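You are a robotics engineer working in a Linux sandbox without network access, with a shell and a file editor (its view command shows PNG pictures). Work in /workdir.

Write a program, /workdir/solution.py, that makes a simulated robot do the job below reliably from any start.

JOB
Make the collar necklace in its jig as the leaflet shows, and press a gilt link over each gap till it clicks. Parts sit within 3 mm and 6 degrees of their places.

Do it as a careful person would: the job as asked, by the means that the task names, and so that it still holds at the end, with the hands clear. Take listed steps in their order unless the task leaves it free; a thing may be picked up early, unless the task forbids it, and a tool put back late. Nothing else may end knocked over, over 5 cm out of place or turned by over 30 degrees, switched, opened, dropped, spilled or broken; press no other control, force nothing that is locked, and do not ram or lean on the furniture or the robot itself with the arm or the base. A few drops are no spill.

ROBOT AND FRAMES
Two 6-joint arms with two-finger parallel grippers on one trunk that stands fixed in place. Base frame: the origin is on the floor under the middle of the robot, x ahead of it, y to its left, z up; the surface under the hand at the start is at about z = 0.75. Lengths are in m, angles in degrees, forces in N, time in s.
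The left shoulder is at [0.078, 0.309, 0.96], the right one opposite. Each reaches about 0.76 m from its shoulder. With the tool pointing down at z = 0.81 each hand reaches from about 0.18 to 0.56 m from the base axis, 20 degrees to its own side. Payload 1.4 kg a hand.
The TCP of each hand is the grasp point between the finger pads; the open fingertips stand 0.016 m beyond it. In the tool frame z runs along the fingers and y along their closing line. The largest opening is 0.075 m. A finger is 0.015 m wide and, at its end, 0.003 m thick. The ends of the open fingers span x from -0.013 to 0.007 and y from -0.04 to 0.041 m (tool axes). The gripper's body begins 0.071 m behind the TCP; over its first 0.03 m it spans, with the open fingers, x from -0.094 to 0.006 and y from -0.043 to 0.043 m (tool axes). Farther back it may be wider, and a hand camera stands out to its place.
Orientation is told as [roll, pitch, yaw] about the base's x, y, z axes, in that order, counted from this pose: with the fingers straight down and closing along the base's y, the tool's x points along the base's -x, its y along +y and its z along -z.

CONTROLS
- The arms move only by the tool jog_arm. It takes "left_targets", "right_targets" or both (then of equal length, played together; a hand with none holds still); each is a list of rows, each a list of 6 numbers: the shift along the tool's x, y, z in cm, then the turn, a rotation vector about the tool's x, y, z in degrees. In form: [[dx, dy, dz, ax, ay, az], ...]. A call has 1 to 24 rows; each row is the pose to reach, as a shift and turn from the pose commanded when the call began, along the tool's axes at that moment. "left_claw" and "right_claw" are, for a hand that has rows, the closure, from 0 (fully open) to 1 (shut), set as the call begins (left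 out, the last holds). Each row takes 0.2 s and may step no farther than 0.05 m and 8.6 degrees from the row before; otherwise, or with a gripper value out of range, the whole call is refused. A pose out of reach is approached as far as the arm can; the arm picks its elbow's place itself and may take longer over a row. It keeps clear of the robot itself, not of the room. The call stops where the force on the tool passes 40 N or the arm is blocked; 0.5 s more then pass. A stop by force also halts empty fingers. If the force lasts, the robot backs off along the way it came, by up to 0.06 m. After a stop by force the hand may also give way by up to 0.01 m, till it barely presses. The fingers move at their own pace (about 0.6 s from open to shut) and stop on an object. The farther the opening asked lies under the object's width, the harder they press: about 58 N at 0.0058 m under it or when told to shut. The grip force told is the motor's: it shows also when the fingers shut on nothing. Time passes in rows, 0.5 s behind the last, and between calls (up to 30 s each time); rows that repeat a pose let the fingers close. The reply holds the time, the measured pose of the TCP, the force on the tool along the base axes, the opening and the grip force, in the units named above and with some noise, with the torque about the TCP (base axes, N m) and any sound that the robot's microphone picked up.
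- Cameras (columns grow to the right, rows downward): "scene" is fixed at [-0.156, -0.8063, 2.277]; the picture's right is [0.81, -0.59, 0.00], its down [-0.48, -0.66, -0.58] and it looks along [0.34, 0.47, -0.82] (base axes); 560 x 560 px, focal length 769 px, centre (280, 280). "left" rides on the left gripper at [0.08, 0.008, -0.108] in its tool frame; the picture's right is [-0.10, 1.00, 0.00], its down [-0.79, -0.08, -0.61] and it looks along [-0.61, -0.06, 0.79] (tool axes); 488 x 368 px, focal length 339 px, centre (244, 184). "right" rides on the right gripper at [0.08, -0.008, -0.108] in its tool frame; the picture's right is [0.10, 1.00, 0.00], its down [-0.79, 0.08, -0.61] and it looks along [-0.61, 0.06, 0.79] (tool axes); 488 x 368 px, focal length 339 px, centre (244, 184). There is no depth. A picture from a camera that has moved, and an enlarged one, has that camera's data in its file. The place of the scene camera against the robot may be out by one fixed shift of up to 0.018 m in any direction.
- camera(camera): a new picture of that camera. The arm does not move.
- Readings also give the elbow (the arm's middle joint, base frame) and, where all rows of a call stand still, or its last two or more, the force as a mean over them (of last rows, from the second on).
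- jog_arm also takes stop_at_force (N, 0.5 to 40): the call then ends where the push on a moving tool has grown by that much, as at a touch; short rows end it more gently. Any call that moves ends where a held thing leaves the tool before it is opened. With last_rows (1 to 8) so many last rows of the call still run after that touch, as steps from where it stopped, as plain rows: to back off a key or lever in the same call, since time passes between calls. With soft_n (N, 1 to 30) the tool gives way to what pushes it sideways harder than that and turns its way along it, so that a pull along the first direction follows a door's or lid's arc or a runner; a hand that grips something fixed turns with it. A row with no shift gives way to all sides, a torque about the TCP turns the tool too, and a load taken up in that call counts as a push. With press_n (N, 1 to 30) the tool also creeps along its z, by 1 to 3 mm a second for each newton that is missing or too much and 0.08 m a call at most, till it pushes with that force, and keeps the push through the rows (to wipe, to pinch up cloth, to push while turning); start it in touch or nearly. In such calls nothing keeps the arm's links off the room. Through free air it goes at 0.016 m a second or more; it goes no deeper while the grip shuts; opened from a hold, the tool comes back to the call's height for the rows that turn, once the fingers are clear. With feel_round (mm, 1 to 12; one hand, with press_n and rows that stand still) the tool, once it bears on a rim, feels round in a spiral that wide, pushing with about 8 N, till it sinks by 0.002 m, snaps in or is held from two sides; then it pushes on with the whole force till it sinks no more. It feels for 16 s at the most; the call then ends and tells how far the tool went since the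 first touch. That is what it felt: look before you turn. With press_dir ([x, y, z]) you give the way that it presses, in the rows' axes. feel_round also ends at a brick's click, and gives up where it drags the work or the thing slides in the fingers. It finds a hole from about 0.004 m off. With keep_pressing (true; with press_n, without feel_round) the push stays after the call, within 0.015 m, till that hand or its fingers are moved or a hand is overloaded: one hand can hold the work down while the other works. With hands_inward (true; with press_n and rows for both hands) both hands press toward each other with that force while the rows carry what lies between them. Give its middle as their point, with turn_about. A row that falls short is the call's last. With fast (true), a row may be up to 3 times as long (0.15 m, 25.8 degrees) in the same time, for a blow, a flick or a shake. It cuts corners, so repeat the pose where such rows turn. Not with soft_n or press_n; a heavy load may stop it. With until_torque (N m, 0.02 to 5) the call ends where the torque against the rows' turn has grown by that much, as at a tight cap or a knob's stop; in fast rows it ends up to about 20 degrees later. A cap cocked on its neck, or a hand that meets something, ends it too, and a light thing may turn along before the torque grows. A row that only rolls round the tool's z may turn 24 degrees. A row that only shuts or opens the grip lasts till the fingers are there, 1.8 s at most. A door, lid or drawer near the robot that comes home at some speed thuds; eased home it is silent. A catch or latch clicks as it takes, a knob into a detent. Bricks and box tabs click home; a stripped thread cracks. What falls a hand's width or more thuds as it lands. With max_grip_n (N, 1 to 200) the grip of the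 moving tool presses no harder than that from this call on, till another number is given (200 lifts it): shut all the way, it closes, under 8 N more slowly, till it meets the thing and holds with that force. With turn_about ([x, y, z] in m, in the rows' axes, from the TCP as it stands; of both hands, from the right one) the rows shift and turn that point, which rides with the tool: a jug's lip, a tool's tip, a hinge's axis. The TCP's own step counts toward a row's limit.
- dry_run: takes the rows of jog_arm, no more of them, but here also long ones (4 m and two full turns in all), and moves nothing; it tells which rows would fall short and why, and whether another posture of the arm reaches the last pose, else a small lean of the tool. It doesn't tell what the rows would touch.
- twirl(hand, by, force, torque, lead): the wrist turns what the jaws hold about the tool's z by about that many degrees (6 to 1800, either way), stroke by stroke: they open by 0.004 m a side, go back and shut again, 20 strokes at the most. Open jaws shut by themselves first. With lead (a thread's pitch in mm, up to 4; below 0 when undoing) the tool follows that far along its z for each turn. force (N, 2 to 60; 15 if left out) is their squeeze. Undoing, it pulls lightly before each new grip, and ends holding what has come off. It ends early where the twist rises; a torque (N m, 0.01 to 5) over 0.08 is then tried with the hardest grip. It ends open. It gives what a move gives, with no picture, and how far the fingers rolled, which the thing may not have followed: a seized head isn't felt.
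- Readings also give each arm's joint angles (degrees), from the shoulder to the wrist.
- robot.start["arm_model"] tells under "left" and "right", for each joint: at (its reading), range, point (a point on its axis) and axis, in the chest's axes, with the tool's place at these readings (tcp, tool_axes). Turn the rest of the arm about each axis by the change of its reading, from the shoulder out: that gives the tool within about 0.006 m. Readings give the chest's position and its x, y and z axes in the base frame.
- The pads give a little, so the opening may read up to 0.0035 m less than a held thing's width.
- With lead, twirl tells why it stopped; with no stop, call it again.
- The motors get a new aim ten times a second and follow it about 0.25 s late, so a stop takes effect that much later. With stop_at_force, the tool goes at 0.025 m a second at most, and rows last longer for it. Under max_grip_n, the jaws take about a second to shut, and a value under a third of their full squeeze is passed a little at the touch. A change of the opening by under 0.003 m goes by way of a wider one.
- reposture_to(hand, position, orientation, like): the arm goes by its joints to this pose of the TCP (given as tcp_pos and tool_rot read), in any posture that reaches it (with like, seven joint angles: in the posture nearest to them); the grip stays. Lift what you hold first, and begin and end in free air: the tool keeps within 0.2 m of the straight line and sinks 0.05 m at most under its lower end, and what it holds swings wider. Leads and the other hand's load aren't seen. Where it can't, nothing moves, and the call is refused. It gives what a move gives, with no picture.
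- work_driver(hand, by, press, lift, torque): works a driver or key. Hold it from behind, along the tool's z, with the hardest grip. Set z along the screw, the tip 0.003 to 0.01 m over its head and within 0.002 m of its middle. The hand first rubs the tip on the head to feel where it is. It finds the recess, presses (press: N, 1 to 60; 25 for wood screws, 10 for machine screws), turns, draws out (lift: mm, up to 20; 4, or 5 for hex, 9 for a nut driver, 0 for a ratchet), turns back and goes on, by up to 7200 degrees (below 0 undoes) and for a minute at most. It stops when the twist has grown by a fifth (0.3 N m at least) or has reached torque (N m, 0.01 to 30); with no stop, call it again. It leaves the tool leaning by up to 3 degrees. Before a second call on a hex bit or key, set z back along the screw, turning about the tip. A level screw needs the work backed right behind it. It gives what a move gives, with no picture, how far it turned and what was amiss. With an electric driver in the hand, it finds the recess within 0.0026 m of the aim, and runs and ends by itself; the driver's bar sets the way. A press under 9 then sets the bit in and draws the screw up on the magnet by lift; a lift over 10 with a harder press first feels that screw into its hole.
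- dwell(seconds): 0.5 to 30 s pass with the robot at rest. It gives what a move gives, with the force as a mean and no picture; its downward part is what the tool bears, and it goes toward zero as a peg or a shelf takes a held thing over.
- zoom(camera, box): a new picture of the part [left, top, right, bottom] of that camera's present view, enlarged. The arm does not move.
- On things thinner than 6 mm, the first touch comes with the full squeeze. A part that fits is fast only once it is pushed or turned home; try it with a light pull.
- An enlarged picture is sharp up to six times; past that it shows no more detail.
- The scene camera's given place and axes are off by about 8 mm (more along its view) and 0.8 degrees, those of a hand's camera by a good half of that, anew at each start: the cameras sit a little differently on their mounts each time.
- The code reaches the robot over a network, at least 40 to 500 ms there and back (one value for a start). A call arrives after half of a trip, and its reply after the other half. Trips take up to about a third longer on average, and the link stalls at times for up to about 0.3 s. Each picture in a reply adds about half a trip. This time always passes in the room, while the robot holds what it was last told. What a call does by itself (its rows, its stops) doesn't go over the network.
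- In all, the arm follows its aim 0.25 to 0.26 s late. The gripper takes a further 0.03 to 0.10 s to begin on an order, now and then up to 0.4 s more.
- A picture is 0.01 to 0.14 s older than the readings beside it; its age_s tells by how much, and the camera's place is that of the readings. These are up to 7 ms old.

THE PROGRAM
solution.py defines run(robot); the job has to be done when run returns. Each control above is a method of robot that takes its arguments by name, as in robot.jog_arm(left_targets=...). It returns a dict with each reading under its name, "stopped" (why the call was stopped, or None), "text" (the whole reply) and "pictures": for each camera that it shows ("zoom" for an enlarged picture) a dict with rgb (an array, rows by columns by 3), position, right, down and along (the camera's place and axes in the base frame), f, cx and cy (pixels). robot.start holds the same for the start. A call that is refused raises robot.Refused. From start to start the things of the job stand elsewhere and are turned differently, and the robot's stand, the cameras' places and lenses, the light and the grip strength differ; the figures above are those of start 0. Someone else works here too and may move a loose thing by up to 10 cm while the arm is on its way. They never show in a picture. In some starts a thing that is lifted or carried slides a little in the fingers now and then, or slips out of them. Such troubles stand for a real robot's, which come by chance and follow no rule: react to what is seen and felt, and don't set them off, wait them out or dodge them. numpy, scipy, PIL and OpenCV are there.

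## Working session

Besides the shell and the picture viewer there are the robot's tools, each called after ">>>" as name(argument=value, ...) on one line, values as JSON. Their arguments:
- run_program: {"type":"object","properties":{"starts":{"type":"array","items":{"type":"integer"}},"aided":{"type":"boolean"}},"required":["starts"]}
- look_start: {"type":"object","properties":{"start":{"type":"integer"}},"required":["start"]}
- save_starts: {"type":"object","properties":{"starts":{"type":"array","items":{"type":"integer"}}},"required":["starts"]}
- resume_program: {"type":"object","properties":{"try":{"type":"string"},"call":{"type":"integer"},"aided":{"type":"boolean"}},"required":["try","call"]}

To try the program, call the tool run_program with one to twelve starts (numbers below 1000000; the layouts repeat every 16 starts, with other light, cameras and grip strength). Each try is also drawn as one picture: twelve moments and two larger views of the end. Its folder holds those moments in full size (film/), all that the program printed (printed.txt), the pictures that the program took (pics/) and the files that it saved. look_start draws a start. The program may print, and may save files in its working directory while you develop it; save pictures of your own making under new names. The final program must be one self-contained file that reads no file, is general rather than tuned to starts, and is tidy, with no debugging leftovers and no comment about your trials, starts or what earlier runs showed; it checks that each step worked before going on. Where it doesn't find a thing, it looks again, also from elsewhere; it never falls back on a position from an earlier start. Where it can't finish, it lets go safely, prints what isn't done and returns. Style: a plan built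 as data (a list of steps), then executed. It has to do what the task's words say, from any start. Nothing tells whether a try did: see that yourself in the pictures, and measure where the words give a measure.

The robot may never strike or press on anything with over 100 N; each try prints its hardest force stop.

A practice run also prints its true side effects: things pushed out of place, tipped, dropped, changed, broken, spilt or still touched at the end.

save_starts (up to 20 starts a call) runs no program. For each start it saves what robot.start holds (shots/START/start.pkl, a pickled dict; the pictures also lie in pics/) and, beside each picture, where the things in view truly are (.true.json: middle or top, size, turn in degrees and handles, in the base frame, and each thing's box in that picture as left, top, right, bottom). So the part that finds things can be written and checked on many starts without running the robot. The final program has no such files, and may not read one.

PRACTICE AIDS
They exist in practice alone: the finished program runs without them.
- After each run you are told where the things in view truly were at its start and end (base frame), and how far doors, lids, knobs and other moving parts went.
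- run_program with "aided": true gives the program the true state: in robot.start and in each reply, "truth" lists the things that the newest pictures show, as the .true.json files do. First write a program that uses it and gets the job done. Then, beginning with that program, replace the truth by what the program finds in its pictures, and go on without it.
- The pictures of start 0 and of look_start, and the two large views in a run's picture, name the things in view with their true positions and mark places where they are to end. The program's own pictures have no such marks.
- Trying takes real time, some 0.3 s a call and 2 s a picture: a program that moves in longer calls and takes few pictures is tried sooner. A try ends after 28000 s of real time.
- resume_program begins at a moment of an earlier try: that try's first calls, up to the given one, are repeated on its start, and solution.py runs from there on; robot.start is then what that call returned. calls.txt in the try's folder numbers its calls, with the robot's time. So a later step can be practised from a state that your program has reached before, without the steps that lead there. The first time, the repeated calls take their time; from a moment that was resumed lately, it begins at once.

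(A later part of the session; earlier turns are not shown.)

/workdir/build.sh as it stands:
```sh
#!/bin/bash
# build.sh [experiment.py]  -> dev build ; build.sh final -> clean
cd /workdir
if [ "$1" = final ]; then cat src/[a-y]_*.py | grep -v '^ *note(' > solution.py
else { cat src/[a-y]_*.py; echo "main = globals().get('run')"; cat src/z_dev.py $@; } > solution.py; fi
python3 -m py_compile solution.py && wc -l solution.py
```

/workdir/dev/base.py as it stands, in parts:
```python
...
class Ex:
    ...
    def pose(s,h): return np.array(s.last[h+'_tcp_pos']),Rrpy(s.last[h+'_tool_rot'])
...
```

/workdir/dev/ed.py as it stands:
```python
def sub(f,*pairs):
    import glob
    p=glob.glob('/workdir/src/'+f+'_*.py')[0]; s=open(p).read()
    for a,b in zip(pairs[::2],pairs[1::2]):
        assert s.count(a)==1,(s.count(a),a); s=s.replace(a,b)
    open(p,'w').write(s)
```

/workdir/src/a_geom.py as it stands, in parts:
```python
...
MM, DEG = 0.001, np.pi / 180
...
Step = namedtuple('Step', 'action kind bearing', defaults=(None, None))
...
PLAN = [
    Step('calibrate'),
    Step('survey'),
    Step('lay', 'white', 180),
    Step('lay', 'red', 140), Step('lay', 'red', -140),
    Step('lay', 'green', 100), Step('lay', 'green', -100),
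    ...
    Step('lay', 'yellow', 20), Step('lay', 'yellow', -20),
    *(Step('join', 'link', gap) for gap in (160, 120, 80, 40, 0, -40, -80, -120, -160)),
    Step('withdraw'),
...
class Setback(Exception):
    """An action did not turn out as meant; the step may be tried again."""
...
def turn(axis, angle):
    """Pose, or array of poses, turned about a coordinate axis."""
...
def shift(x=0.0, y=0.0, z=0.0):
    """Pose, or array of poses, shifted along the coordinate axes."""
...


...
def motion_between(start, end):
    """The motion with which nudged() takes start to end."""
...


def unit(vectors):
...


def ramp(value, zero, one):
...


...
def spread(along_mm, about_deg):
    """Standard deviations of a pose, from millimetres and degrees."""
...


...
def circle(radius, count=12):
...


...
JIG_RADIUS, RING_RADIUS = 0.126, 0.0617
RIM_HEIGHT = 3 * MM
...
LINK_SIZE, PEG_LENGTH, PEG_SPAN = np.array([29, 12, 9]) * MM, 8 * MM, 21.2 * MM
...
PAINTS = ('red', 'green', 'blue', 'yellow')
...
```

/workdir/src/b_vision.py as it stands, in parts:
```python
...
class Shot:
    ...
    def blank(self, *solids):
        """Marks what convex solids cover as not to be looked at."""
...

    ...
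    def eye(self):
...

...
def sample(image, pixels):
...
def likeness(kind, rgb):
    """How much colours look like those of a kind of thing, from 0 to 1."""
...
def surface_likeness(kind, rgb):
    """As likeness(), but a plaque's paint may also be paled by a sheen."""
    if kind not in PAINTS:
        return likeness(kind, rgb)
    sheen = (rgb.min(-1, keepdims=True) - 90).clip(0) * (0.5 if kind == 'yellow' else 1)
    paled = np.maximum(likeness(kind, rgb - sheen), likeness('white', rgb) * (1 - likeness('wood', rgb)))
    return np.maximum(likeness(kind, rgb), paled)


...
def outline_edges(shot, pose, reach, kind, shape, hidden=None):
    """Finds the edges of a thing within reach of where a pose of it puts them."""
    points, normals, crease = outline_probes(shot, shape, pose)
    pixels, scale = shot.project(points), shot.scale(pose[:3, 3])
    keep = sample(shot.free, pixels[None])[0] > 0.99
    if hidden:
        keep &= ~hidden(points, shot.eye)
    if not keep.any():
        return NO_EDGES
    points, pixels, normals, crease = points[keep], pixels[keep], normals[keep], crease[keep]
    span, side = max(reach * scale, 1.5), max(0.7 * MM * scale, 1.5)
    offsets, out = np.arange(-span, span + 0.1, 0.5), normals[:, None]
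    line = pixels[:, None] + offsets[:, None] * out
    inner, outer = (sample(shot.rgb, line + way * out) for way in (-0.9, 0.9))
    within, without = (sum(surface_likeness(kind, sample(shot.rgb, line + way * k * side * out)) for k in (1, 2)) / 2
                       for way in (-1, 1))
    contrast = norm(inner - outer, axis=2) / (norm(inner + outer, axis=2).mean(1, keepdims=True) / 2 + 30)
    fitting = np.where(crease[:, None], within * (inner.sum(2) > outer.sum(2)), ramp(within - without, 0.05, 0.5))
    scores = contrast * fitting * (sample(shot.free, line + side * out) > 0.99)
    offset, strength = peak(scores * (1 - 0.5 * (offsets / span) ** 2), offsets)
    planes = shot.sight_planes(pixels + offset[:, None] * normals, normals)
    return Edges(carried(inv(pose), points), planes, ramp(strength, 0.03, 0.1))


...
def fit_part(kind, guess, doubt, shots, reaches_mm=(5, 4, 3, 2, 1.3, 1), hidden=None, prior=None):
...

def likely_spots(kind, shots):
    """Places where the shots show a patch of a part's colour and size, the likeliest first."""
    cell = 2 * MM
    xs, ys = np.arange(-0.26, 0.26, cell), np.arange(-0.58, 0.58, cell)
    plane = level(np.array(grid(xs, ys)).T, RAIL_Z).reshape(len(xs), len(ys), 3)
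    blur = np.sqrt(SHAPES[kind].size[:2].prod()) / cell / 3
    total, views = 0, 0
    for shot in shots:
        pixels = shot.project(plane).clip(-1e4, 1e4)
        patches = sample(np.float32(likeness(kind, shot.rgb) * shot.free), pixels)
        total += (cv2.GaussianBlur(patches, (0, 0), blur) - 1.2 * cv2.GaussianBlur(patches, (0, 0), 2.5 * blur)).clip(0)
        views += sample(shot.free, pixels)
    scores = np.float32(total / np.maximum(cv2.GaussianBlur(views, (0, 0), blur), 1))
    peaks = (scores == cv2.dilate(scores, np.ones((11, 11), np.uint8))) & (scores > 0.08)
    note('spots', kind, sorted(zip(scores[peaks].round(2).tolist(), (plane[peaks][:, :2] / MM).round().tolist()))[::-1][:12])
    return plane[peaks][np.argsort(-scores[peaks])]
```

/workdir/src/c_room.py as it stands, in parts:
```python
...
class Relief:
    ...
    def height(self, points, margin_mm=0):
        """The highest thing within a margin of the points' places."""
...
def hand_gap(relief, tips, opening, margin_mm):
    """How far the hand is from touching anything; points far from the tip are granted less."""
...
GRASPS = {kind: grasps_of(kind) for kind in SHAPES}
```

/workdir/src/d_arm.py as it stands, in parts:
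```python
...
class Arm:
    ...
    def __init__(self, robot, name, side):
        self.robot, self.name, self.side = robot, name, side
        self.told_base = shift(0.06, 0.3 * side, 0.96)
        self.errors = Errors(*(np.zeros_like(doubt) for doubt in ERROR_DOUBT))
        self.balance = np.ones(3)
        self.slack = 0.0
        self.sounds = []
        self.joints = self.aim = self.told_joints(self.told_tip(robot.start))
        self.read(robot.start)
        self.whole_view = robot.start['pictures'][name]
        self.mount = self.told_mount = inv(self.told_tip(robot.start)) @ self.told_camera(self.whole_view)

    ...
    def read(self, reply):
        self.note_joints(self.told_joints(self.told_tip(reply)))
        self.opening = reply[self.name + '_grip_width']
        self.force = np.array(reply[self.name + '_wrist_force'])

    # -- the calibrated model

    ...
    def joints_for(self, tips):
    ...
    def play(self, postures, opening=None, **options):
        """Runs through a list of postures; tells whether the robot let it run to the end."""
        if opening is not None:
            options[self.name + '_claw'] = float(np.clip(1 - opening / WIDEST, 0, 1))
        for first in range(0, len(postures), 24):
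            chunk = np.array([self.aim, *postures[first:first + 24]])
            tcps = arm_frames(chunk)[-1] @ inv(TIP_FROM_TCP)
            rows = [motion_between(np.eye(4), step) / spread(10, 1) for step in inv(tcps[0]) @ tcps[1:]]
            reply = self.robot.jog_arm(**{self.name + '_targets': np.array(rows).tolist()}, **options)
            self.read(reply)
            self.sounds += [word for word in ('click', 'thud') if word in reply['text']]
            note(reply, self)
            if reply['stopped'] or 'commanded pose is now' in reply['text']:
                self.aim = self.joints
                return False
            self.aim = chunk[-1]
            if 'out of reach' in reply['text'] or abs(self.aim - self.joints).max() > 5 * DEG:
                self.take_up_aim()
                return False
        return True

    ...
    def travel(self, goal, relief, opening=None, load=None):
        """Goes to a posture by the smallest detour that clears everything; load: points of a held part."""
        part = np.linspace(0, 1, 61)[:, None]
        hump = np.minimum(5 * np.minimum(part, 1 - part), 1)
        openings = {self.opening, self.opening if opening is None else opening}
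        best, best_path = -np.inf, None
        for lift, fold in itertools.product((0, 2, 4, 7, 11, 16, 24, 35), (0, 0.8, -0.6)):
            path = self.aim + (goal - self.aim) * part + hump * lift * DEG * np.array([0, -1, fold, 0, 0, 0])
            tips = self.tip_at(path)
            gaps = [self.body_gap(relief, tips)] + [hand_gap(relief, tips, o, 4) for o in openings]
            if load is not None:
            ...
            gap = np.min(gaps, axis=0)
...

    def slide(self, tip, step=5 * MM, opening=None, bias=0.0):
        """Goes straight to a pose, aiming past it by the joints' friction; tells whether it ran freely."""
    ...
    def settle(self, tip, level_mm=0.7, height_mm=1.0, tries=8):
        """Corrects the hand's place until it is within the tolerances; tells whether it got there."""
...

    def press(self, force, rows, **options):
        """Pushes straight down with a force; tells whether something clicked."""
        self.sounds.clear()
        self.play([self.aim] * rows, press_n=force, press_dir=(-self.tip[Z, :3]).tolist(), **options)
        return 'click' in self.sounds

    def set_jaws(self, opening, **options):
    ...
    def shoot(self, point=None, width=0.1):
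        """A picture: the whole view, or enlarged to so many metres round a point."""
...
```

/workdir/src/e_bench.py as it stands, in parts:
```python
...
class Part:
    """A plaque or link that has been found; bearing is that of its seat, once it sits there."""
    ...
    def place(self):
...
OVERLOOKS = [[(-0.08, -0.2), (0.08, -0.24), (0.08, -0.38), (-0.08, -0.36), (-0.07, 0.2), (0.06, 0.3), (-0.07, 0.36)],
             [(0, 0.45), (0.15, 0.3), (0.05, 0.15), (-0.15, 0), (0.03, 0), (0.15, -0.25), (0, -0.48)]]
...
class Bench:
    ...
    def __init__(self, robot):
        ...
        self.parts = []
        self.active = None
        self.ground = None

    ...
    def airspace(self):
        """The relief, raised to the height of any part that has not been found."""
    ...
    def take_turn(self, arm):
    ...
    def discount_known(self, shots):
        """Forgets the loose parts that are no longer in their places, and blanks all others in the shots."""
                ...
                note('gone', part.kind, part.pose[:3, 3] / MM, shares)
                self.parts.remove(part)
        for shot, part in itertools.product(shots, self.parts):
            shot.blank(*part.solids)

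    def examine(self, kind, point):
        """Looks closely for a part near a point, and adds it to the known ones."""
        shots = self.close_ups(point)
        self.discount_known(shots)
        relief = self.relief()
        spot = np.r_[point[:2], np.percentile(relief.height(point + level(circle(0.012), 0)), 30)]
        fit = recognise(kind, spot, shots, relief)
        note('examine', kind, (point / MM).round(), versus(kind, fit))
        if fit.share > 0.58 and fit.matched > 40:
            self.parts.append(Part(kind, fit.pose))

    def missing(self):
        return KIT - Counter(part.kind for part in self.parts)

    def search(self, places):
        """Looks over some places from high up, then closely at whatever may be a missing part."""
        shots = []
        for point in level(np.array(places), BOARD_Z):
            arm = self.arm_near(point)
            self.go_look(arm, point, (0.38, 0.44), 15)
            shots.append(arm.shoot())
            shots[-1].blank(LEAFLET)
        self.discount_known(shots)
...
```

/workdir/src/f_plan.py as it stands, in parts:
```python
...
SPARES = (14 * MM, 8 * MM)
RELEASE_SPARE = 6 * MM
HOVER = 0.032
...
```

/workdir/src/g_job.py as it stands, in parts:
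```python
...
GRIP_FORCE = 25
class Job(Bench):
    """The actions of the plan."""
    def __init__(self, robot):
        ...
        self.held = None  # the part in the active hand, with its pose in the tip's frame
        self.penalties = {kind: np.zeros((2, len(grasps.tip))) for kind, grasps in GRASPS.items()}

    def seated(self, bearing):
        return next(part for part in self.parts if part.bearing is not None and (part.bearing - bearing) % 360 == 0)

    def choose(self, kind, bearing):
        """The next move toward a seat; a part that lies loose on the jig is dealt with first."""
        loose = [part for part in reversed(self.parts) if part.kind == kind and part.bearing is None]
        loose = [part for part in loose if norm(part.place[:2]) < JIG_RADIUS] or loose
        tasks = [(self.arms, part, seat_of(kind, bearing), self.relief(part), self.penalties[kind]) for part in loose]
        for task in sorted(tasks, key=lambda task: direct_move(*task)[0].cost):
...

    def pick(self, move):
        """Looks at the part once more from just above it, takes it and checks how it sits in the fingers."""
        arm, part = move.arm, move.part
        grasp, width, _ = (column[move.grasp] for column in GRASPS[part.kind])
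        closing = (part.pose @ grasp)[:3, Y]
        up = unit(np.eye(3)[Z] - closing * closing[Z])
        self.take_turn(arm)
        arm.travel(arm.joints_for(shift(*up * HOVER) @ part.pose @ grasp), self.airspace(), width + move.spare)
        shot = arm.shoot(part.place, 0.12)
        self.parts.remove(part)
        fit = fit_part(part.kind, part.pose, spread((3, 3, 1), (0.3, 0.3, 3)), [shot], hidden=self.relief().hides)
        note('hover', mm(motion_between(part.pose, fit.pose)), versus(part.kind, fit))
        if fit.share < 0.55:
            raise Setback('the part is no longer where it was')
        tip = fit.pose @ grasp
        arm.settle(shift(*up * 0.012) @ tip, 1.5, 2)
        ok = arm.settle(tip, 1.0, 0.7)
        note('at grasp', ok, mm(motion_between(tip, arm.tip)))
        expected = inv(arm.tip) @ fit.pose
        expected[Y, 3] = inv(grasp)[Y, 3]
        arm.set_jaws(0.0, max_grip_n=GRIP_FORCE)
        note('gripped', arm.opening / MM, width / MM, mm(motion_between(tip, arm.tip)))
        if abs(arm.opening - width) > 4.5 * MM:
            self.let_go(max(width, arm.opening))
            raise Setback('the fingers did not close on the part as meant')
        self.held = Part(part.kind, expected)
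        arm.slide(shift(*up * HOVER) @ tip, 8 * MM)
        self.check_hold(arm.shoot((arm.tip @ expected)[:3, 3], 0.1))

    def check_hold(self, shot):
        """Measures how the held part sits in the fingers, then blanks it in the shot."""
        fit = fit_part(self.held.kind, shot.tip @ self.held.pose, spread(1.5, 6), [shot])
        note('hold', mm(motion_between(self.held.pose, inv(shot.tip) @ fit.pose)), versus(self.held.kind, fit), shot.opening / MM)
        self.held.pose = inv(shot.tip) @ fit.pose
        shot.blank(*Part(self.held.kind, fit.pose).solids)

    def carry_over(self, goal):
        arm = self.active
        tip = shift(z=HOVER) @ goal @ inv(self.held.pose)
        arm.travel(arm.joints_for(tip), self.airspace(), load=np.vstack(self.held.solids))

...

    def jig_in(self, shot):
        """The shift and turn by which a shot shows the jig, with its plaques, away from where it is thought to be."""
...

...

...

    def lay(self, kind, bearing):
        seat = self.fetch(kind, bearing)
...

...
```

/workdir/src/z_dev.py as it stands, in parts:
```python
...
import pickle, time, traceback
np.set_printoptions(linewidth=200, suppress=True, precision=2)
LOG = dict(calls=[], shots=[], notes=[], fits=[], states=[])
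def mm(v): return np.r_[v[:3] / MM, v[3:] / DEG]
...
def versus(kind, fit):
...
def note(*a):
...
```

View /workdir/pics/a.png

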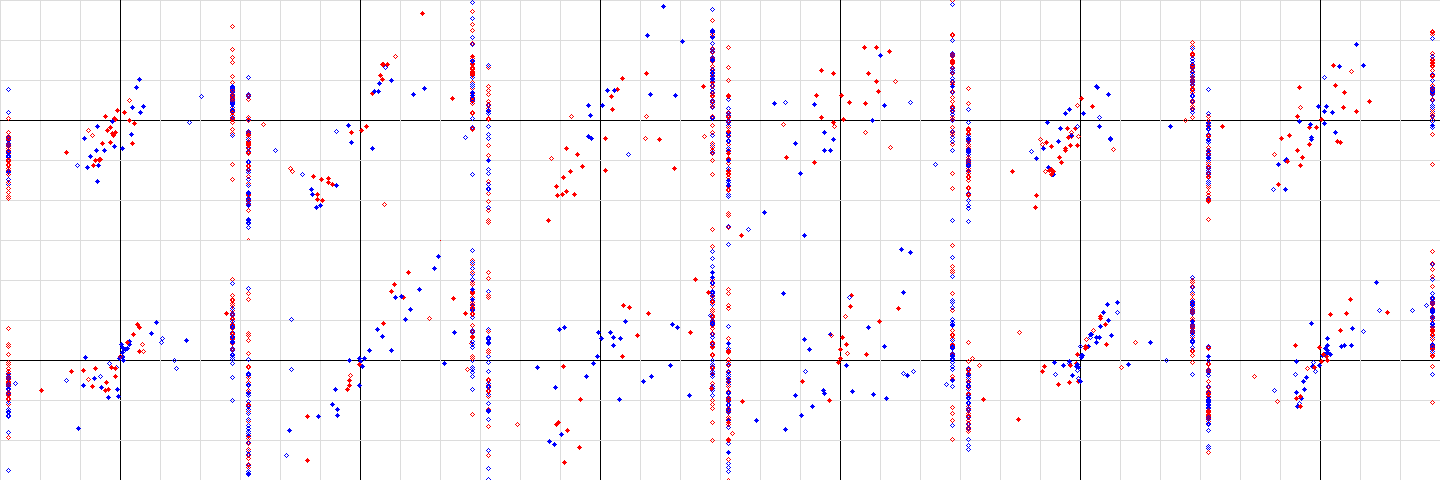

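```bash
cd /workdir/dev; python3 - <<'E'
from ed import sub
sub('a','''    *(Step('join',''','''    Step('survey'),
    *(Step('join',''')
sub('b','''    """As likeness(), but a plaque's paint may also be paled by a sheen."""
''','''    """As likeness(), but white may lie in shadow and paint may be paled by a sheen."""
    if kind == 'white':
        return np.sqrt(ramp(rgb.min(-1), 45, 220)) * ramp(np.ptp(rgb, axis=-1) / (rgb.max(-1) + 8), 0.26, 0.14)
''','''    contrast = norm(inner - outer''','''    without = np.maximum(without, 0.8 * surface_likeness(kind, sample(shot.rgb, line + 4 * side * out)))
    contrast = norm(inner - outer''',
'''def likely_spots(kind, shots):''','''def likely_spots(kind, shots, relief):''',
'''& (scores > 0.08)
''','''& (scores > 0.08)
    peaks &= relief.height(plane) < 0.79
''','''np.arange(-0.26, 0.26, cell)''','''np.arange(-0.22, 0.26, cell)''',
'''sorted(zip(scores[peaks].round(2).tolist(), (plane[peaks][:, :2] / MM).round().tolist()))[::-1][:12]''','''sorted(np.c_[scores[peaks] * 100, plane[peaks][:, :2] / MM].astype(int).tolist())[::-1][:12]''')
sub('d','''            self.sounds += [word for word in ('click', 'thud') if word in reply['text']]
''','','''        self.sounds = []
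''','''        self.clicks = 0
''','''        self.force = np.array(reply[self.name + '_wrist_force'])
''','''        self.force = np.array(reply[self.name + '_wrist_force'])
        self.clicks += 'snap' in reply['text'] or 'click' in reply['text']
''','''        part = np.linspace(0, 1, 61)[:, None]
''','''        sunk = -hand_gap(relief, self.tip, self.opening, 4)
        if sunk > 0:
            self.rise(min(sunk + 0.01, 0.05))
        part = np.linspace(0, 1, 61)[:, None]
''','''    def press(self, force, rows, **options):
        """Pushes straight down with a force; tells whether something clicked."""
        self.sounds.clear()
        self.play([self.aim] * rows, press_n=force, press_dir=(-self.tip[Z, :3]).tolist(), **options)
        return 'click' in self.sounds
''','''    def rise(self, height):
        goal = shift(z=height) @ self.tip
        if not (self.slide(goal, 6 * MM) or self.slide(goal, 6 * MM)):
            raise Setback(f'the {self.name} hand cannot be lifted')

    def bear_down(self, tip, depth, stir=0.0):
        """Aims below a pose, so that the soft arm presses, circling as it does; gives the height left over the pose."""
        sway = stir * np.array([0, 0, 0, 0.3, 0.7, 1, 1, 1, 1, 1, 0.8, 0.7, 0.6, 0.4, 0.2, 0, 0] if stir else [0] * 6)
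        rows = np.arange(len(sway))
        heights = np.interp(rows, (-1, 3), (self.tip[Z, 3] - tip[Z, 3], -depth))
        self.play(self.joints_for(shift(sway * np.cos(1.2 * rows), sway * np.sin(1.2 * rows), heights) @ tip))
        note('bear', depth / MM, mm(motion_between(tip, self.tip)), self.force)
        return self.tip[Z, 3] - tip[Z, 3]
''')
s=open('/workdir/src/e_bench.py').read()
a=s.index("        self.discount_known(shots)\n        leads =")
s=s[:a]+'''        self.discount_known(shots)
        for kind in (*PAINTS, 'white', 'link'):
            leads = list(likely_spots(kind, shots, self.ground)) if self.missing()[kind] else []
            del leads[self.missing()[kind] + 3:]
            while best := range(min(self.missing()[kind], len(leads))):
                self.examine(kind, leads.pop(min(best, key=lambda i: norm(leads[i] - self.active.tip[:3, 3]))))
            for shot, part in itertools.product(shots, self.parts):
                shot.blank(*part.solids)

    def survey(self):
        """Checks that the known parts are still in their places, and finds the others."""
        self.hints = []
        for places in OVERLOOKS * 2:
            self.search(places)
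            if not self.missing():
                break


'''
s=s.replace('''        self.active = None
''','''        self.hints = []  # places where a part has gone missing
        self.active = None
''').replace('''                self.parts.remove(part)
''','''                self.parts.remove(part)
                self.hints.append(part.place[:2])
''')
open('/workdir/src/e_bench.py','w').write(s)
s=open('/workdir/src/g_job.py').read()
a=s.index("    def pick("); b=s.index("    def jig_in"); c=s.index("    def lay(")
s=s[:a]+'''    def pick(self, move):
        """Looks at the part once more from just above it, takes it and checks how it sits in the fingers."""
        arm, part = move.arm, move.part
        grasp, width, _ = (column[move.grasp] for column in GRASPS[part.kind])
        closing = (part.pose @ grasp)[:3, Y]
        up = unit(np.eye(3)[Z] - closing * closing[Z])
        self.take_turn(arm)
        arm.travel(arm.joints_for(shift(*up * HOVER) @ part.pose @ grasp), self.airspace(), width + move.spare)
        shot = arm.shoot(part.place, 0.12)
        self.parts.remove(part)
        self.hints.append(part.place[:2])
        self.discount_known([shot])
        fit = fit_part(part.kind, part.pose, spread((3, 3, 1), (0.3, 0.3, 3)), [shot], hidden=self.relief().hides)
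        note('hover', mm(motion_between(part.pose, fit.pose)), versus(part.kind, fit))
        if fit.share < 0.55:
            raise Setback('the part is no longer where it was')
        tip = fit.pose @ grasp
        arm.settle(shift(*up * 0.012) @ tip, move.spare / MM / 6, 3, tries=4)
        arm.settle(tip, 1.3, 0.8)
        note('at grasp', mm(motion_between(tip, arm.tip)))
        if norm(motion_between(tip, arm.tip)[:3]) > 3 * MM:
            raise Setback('something keeps the fingers from the part')
        arm.set_jaws(0.0, max_grip_n=GRIP_FORCE)
        note('gripped', round(arm.opening / MM, 1), mm(motion_between(tip, arm.tip)))
        if abs(arm.opening - width) > 4.5 * MM:
            arm.set_jaws(width + move.spare)
            raise Setback('the fingers did not close on the part as meant')
        self.held, self.taken_from = Part(part.kind, inv(arm.tip) @ fit.pose), fit.pose
        self.held.pose[Y, 3] = inv(grasp)[Y, 3]
        arm.slide(shift(*up * HOVER) @ tip, 8 * MM)
        self.check_hold(0.1)

    def check_hold(self, width):
        """Measures how the held part sits in the fingers; gives the picture, with the part blanked."""
        arm, kind = self.active, self.held.kind
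        if arm.opening < 4 * MM:
            raise Setback('the part has slipped out of the fingers')
        shot = arm.shoot((arm.tip @ self.held.pose)[:3, 3], width)
        expected = shot.tip @ self.held.pose
        fit = fit_part(kind, expected, spread(1, 2), [shot], (2.5, 2, 1.3, 1))
        if fit.share < 0.9:  # it may have slid or turned between the pads
            guesses = shot.tip @ turn(Y, np.array([-15, 0, 15]) * DEG) @ self.held.pose
            slid = max((fit_part(kind, guess, spread(3, 10), [shot], (8, 6, 4, 3, 2, 1.3, 1)) for guess in guesses),
                       key=lambda f: f.share)
            fit = slid if slid.share > fit.share + 0.1 else fit
        note('hold', mm(motion_between(self.held.pose, inv(shot.tip) @ fit.pose)), versus(kind, fit))
        if fit.share < 0.3:
            raise Setback('the part is not seen in the fingers')
        self.held.pose = inv(shot.tip) @ fit.pose
        shot.blank(*Part(kind, fit.pose).solids)
        return shot

    def carry_over(self, goal):
        arm = self.active
        tip = shift(z=HOVER) @ goal @ inv(self.held.pose)
        arm.travel(arm.joints_for(tip), self.airspace(), load=np.vstack(self.held.solids))

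    def let_go(self):
        """Eases off, opens as wide as there is room for and lifts the hand."""
        arm, relief = self.active, self.relief()
        roomy = hand_gap(relief, shift(z=MM) @ arm.tip, arm.opening + SPARES[0], 1) > 0
        arm.play([arm.joints] * 2)
        arm.set_jaws(arm.opening + (SPARES[0] if roomy else RELEASE_SPARE))
        self.held = None
        self.hints.append(arm.tip[:2, 3])
        arm.rise(HOVER)

    def put_aside(self, goal):
        """Puts the held part down on a free place and sees how it has come to lie."""
        arm, kind = self.active, self.held.kind
        self.carry_over(goal)
        self.check_hold(0.1)
        tip = goal @ inv(self.held.pose)
        arm.settle(shift(z=7 * MM) @ tip, 0.8, 1.5)
        arm.bear_down(tip, 1.5 * MM)
        self.let_go()
        self.examine(kind, goal[:3, 3])

    def fetch(self, kind, bearing):
        """Brings a part over its seat, taking it anew on the way if the hand cannot seat it otherwise."""
        for _ in range(8):
            if self.missing() and self.hints:
                self.search([self.hints[-1] + offset for offset in circle(0.05, 3)])
            self.hints = []
            if not self.loose(kind):
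                self.survey()
            move = self.choose(kind, bearing)
            self.pick(move)
            if move.final:
                self.carry_over(move.goal)
                return move.goal
            self.put_aside(move.goal)
        raise Setback('the part could not be turned the right way')

'''+s[b:c]+'''    def line_up(self, seat, height):
        """Brings the held part exactly over its seat, by a picture of both; gives the hand's pose that seats it."""
        arm = self.active
        arm.slide(shift(z=0.016) @ seat @ inv(self.held.pose))
        shot = self.check_hold(0.18)
        tip = self.jig_in(shot) @ seat @ inv(self.held.pose)
        arm.settle(shift(z=height) @ tip, 0.8, 1.2)
        note('over', mm(motion_between(tip, arm.tip)))
        return tip

    def see_seat(self, kind, seat):
        """How the part at a seat lies in the jig, and the jig's offset for the hand as it stands."""
        shot = self.active.shoot(seat[:3, 3], 0.2)
        offset = self.jig_in(shot)
        shot.pose = inv(offset) @ shot.pose
        fit = fit_part(kind, seat, spread(2, 4), [shot], hidden=self.relief().hides)
        note('SEAT', mm(motion_between(seat, fit.pose)), versus(kind, fit))
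        return fit, offset

    def lay(self, kind, bearing):
        seat = self.fetch(kind, bearing)
        self.active.bear_down(self.line_up(seat, RIM_HEIGHT + 1.5 * MM), 5 * MM, stir=2.5 * MM)
        self.let_go()
        fit, offset = self.see_seat(kind, seat)
        self.parts.append(Part(kind, seat))
        self.parts[-1].bearing = bearing

    def join(self, kind, bearing):
        seat = self.fetch(kind, bearing)
        arm = self.active
        for _ in range(3):
            tip = self.line_up(seat, PEG_LENGTH + 1.5 * MM)
            if arm.bear_down(tip, 2 * MM, stir=2 * MM) < 4 * MM:
                break
        arm.bear_down(tip, 16 * MM)
        self.let_go()
        fit, offset = self.see_seat(kind, seat)
        self.parts.append(Part(kind, seat))
        self.parts[-1].bearing = bearing

    def withdraw(self):
        self.take_turn(None)

    def recover(self):
        """Gets the hand empty and clear after a setback; a part that is still held goes back to where it came from."""
        arm = self.active
        if self.held and arm.opening > 4 * MM:
            self.put_aside(self.taken_from)
        elif self.held:
            self.held = None
            self.hints.append(arm.tip[:2, 3])


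def run(robot):
    job = Job(robot)
    for step in PLAN:
        note(job, step)
        for _ in range(3):
            try:
                job.recover()
                getattr(job, step.action)(*(value for value in step[1:] if value is not None))
                break
            except (Setback, robot.Refused) as setback:
                note('SETBACK', *step, setback)
        else:
            return
'''
s=s.replace('''        self.penalties =''','''        self.taken_from = None
        self.penalties =''').replace('''    def seated(self, bearing):
        return next(part for part in self.parts if part.bearing is not None and (part.bearing - bearing) % 360 == 0)
''','''    def loose(self, kind):
        """The known parts of a kind that are not yet seated, the last seen first."""
        return [part for part in reversed(self.parts) if part.kind == kind and part.bearing is None]
''').replace('''        loose = [part for part in reversed(self.parts) if part.kind == kind and part.bearing is None]
        loose = [part for part in loose if norm(part.place[:2]) < JIG_RADIUS] or loose
''','''        loose = [part for part in self.loose(kind) if norm(part.place[:2]) < JIG_RADIUS] or self.loose(kind)
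''')
open('/workdir/src/g_job.py','w').write(s)
sub('z','precision=2','precision=1')
E
cd ..; ./build.sh
```

```text
1528 solution.py
```

>>> run_program(starts=[0,2,6,7], aided=true)

```text
start 0: the program ran to its end; ended at 936 s after 550 calls; force stops 0; side effects: none; picture: runs/014_start0/film.png
truly, at the start (base frame, m): centre plaque middle [0.335, -0.347, 0.763], turned -108.0 degrees; painted plaque middle [0.397, 0.357, 0.763], turned -82.0 degrees; painted plaque middle [0.566, 0.23, 0.763], turned -95.0 degrees; painted plaque middle [0.296, 0.336, 0.763], turned -46.0 degrees; painted plaque middle [0.471, 0.211, 0.763], turned -101.0 degrees; painted plaque middle [0.411, 0.19, 0.763], turned 90.0 degrees; painted plaque middle [0.498, 0.335, 0.763], turned 36.0 degrees; painted plaque middle [0.327, 0.197, 0.763], turned -94.0 degrees; painted plaque middle [0.59, 0.367, 0.763], turned 97.0 degrees; gilt link middle [0.571, -0.235, 0.767], turned -19.0 degrees; gilt link middle [0.627, -0.252, 0.758], turned -97.0 degrees; gilt link middle [0.626, -0.283, 0.758], turned -156.0 degrees; gilt link middle [0.461, -0.227, 0.766], turned -61.0 degrees; gilt link middle [0.305, -0.165, 0.766], turned -122.0 degrees; gilt link middle [0.48, -0.299, 0.768], turned -173.0 degrees; gilt link middle [0.335, -0.233, 0.766], turned 169.0 degrees
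truly, at the end (base frame, m): centre plaque middle [0.37, -0.001, 0.775], turned 90.0 degrees; painted plaque middle [0.451, -0.081, 0.778], turned 169.0 degrees; painted plaque middle [0.505, -0.071, 0.778], turned -149.0 degrees; painted plaque middle [0.534, 0.029, 0.777], turned -72.0 degrees; painted plaque middle [0.541, -0.027, 0.777], turned -108.0 degrees; painted plaque middle [0.5, 0.068, 0.775], turned -30.0 degrees; painted plaque middle [0.453, 0.078, 0.777], turned 10.0 degrees; painted plaque middle [0.402, -0.052, 0.778], turned 130.0 degrees; gilt link middle [0.579, -0.227, 0.764], turned -34.0 degrees; gilt link middle [0.46, 0.04, 0.776], turned -10.0 degrees; gilt link middle [0.626, -0.283, 0.758], turned -156.0 degrees; gilt link middle [0.48, -0.299, 0.768], turned -173.0 degrees; gilt link middle [0.335, -0.233, 0.766], turned 169.0 degrees; gilt link middle [0.399, -0.279, 0.766], turned -153.0 degrees; necklace jig middle [0.461, -0.001, 0.765], turned -90.0 degrees; black project board middle [0.441, 0.0, 0.758], turned -90.0 degrees

start 2: the program ran to its end; ended at 518 s after 266 calls; force stops 0; side effects: none; picture: runs/014_start2/film.png
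truly, at the start (base frame, m): centre plaque middle [0.258, -0.36, 0.763], turned 1.0 degrees; painted plaque middle [0.447, 0.09, 0.763], turned 90.0 degrees; painted plaque middle [0.281, 0.178, 0.763], turned 157.0 degrees; painted plaque middle [0.392, 0.177, 0.763], turned -138.0 degrees; painted plaque middle [0.311, 0.09, 0.763], turned 90.0 degrees; painted plaque middle [0.394, 0.279, 0.762], turned -35.0 degrees; painted plaque middle [0.179, -0.075, 0.761], turned -91.0 degrees; painted plaque middle [0.487, 0.247, 0.763], turned -112.0 degrees; gilt link middle [0.515, -0.355, 0.758], turned -46.0 degrees; gilt link middle [0.412, -0.367, 0.766], turned -90.0 degrees; gilt link middle [0.313, -0.499, 0.758], turned 124.0 degrees; gilt link middle [0.392, -0.454, 0.766], turned -162.0 degrees; gilt link middle [0.241, -0.424, 0.766], turned 41.0 degrees; gilt link middle [0.272, -0.273, 0.766], turned 10.0 degrees; gilt link middle [0.352, -0.284, 0.766], turned -110.0 degrees; necklace jig middle [0.361, -0.1, 0.765], turned -90.0 degrees
truly, at the end (base frame, m): centre plaque middle [0.271, -0.1, 0.775], turned 90.0 degrees; painted plaque middle [0.301, -0.151, 0.775], turned 130.0 degrees; painted plaque middle [0.346, -0.023, 0.777], turned 10.0 degrees; painted plaque middle [0.282, 0.178, 0.763], turned 157.0 degrees; painted plaque middle [0.392, 0.177, 0.763], turned -138.0 degrees; painted plaque middle [0.311, 0.09, 0.763], turned 90.0 degrees; painted plaque middle [0.394, 0.279, 0.762], turned -35.0 degrees; painted plaque middle [0.179, -0.075, 0.761], turned -91.0 degrees; painted plaque middle [0.301, -0.049, 0.775], turned 50.0 degrees; gilt link middle [0.515, -0.355, 0.758], turned -46.0 degrees; gilt link middle [0.46, -0.459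, 0.766], turned -75.0 degrees; gilt link middle [0.313, -0.499, 0.758], turned 124.0 degrees; gilt link middle [0.392, -0.454, 0.766], turned -162.0 degrees; gilt link middle [0.272, -0.273, 0.766], turned 10.0 degrees; necklace jig middle [0.361, -0.1, 0.765], turned -90.0 degrees; black project board middle [0.341, -0.1, 0.758], turned -90.0 degrees

start 6: the program ran to its end; ended at 920 s after 513 calls; force stops 0; side effects: none; picture: runs/014_start6/film.png
truly, at the start (base frame, m): centre plaque middle [0.258, -0.284, 0.763], turned 147.0 degrees; painted plaque middle [0.351, 0.352, 0.763], turned 75.0 degrees; painted plaque middle [0.534, 0.284, 0.763], turned -96.0 degrees; painted plaque middle [0.448, 0.383, 0.76], turned 161.0 degrees; painted plaque middle [0.429, 0.19, 0.763], turned 90.0 degrees; painted plaque middle [0.446, 0.305, 0.763], turned -66.0 degrees; painted plaque middle [0.367, 0.274, 0.763], turned -30.0 degrees; painted plaque middle [0.264, 0.377, 0.761], turned 173.0 degrees; painted plaque middle [0.531, 0.362, 0.763], turned 96.0 degrees; gilt link middle [0.501, -0.18, 0.768], turned -70.0 degrees; gilt link middle [0.581, -0.299, 0.758], turned -31.0 degrees; gilt link middle [0.307, -0.209, 0.766], turned 143.0 degrees; gilt link middle [0.427, -0.34, 0.766], turned -107.0 degrees; gilt link middle [0.388, -0.357, 0.766], turned 91.0 degrees; gilt link middle [0.333, -0.35, 0.766], turned -114.0 degrees; gilt link middle [0.247, 0.019, 0.766], turned 153.0 degrees
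truly, at the end (base frame, m): centre plaque middle [0.321, 0.0, 0.775], turned 90.0 degrees; painted plaque middle [0.351, -0.051, 0.775], turned 130.0 degrees; painted plaque middle [0.397, 0.078, 0.775], turned 10.0 degrees; painted plaque middle [0.449, -0.07, 0.777], turned -150.0 degrees; painted plaque middle [0.487, -0.031, 0.778], turned -111.0 degrees; painted plaque middle [0.486, 0.023, 0.777], turned -70.0 degrees; painted plaque middle [0.451, 0.066, 0.778], turned -30.0 degrees; painted plaque middle [0.397, -0.078, 0.775], turned 170.0 degrees; painted plaque middle [0.351, 0.051, 0.775], turned 50.0 degrees; gilt link middle [0.373, 0.073, 0.787], turned 25.0 degrees; gilt link middle [0.307, -0.209, 0.766], turned 143.0 degrees; gilt link middle [0.427, -0.34, 0.766], turned -107.0 degrees; gilt link middle [0.388, -0.357, 0.766], turned 91.0 degrees; gilt link middle [0.333, -0.35, 0.766], turned -114.0 degrees; gilt link middle [0.34, 0.026, 0.783], turned -90.0 degrees; gilt link middle [0.393, 0.043, 0.776], turned -177.0 degrees

start 7: the program ran to its end; ended at 1978 s after 1114 calls; force stops 0; side effects: none; picture: runs/014_start7/film.png
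truly, at the start (base frame, m): centre plaque middle [0.356, -0.286, 0.763], turned -98.0 degrees; painted plaque middle [0.441, 0.221, 0.763], turned -9.0 degrees; painted plaque middle [0.597, 0.14, 0.763], turned 90.0 degrees; painted plaque middle [0.362, 0.306, 0.763], turned -105.0 degrees; painted plaque middle [0.488, 0.135, 0.763], turned -38.0 degrees; painted plaque middle [0.436, 0.336, 0.761], turned 32.0 degrees; painted plaque middle [0.52, 0.324, 0.762], turned 175.0 degrees; painted plaque middle [0.393, 0.14, 0.763], turned 90.0 degrees; painted plaque middle [0.573, 0.271, 0.763], turned 1.0 degrees; gilt link middle [0.699, -0.396, 0.761], turned 139.0 degrees; gilt link middle [0.611, -0.208, 0.768], turned -123.0 degrees; gilt link middle [0.676, -0.286, 0.756], turned -74.0 degrees; gilt link middle [0.348, -0.192, 0.766], turned -22.0 degrees; gilt link middle [0.438, -0.301, 0.766], turned 45.0 degrees; gilt link middle [0.509, -0.434, 0.758], turned 164.0 degrees; gilt link middle [0.387, -0.398, 0.766], turned -134.0 degrees
truly, at the end (base frame, m): centre plaque middle [0.422, -0.05, 0.777], turned 89.0 degrees; painted plaque middle [0.451, 0.001, 0.775], turned 51.0 degrees; painted plaque middle [0.499, -0.127, 0.775], turned 170.0 degrees; painted plaque middle [0.562, -0.112, 0.778], turned -152.0 degrees; painted plaque middle [0.591, -0.02, 0.777], turned -72.0 degrees; painted plaque middle [0.59, -0.067, 0.778], turned -112.0 degrees; painted plaque middle [0.558, 0.018, 0.778], turned -20.0 degrees; painted plaque middle [0.502, 0.029, 0.777], turned 12.0 degrees; painted plaque middle [0.452, -0.1, 0.776], turned 131.0 degrees; gilt link middle [0.528, -0.117, 0.788], turned 10.0 degrees; gilt link middle [0.543, -0.038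, 0.776], turned -67.0 degrees; gilt link middle [0.676, -0.286, 0.756], turned -74.0 degrees; gilt link middle [0.441, -0.024, 0.788], turned -92.0 degrees; gilt link middle [0.475, -0.115, 0.783], turned -10.0 degrees; gilt link middle [0.468, 0.024, 0.787], turned -146.0 degrees; gilt link middle [0.552, -0.072, 0.778], turned -134.0 degrees
```

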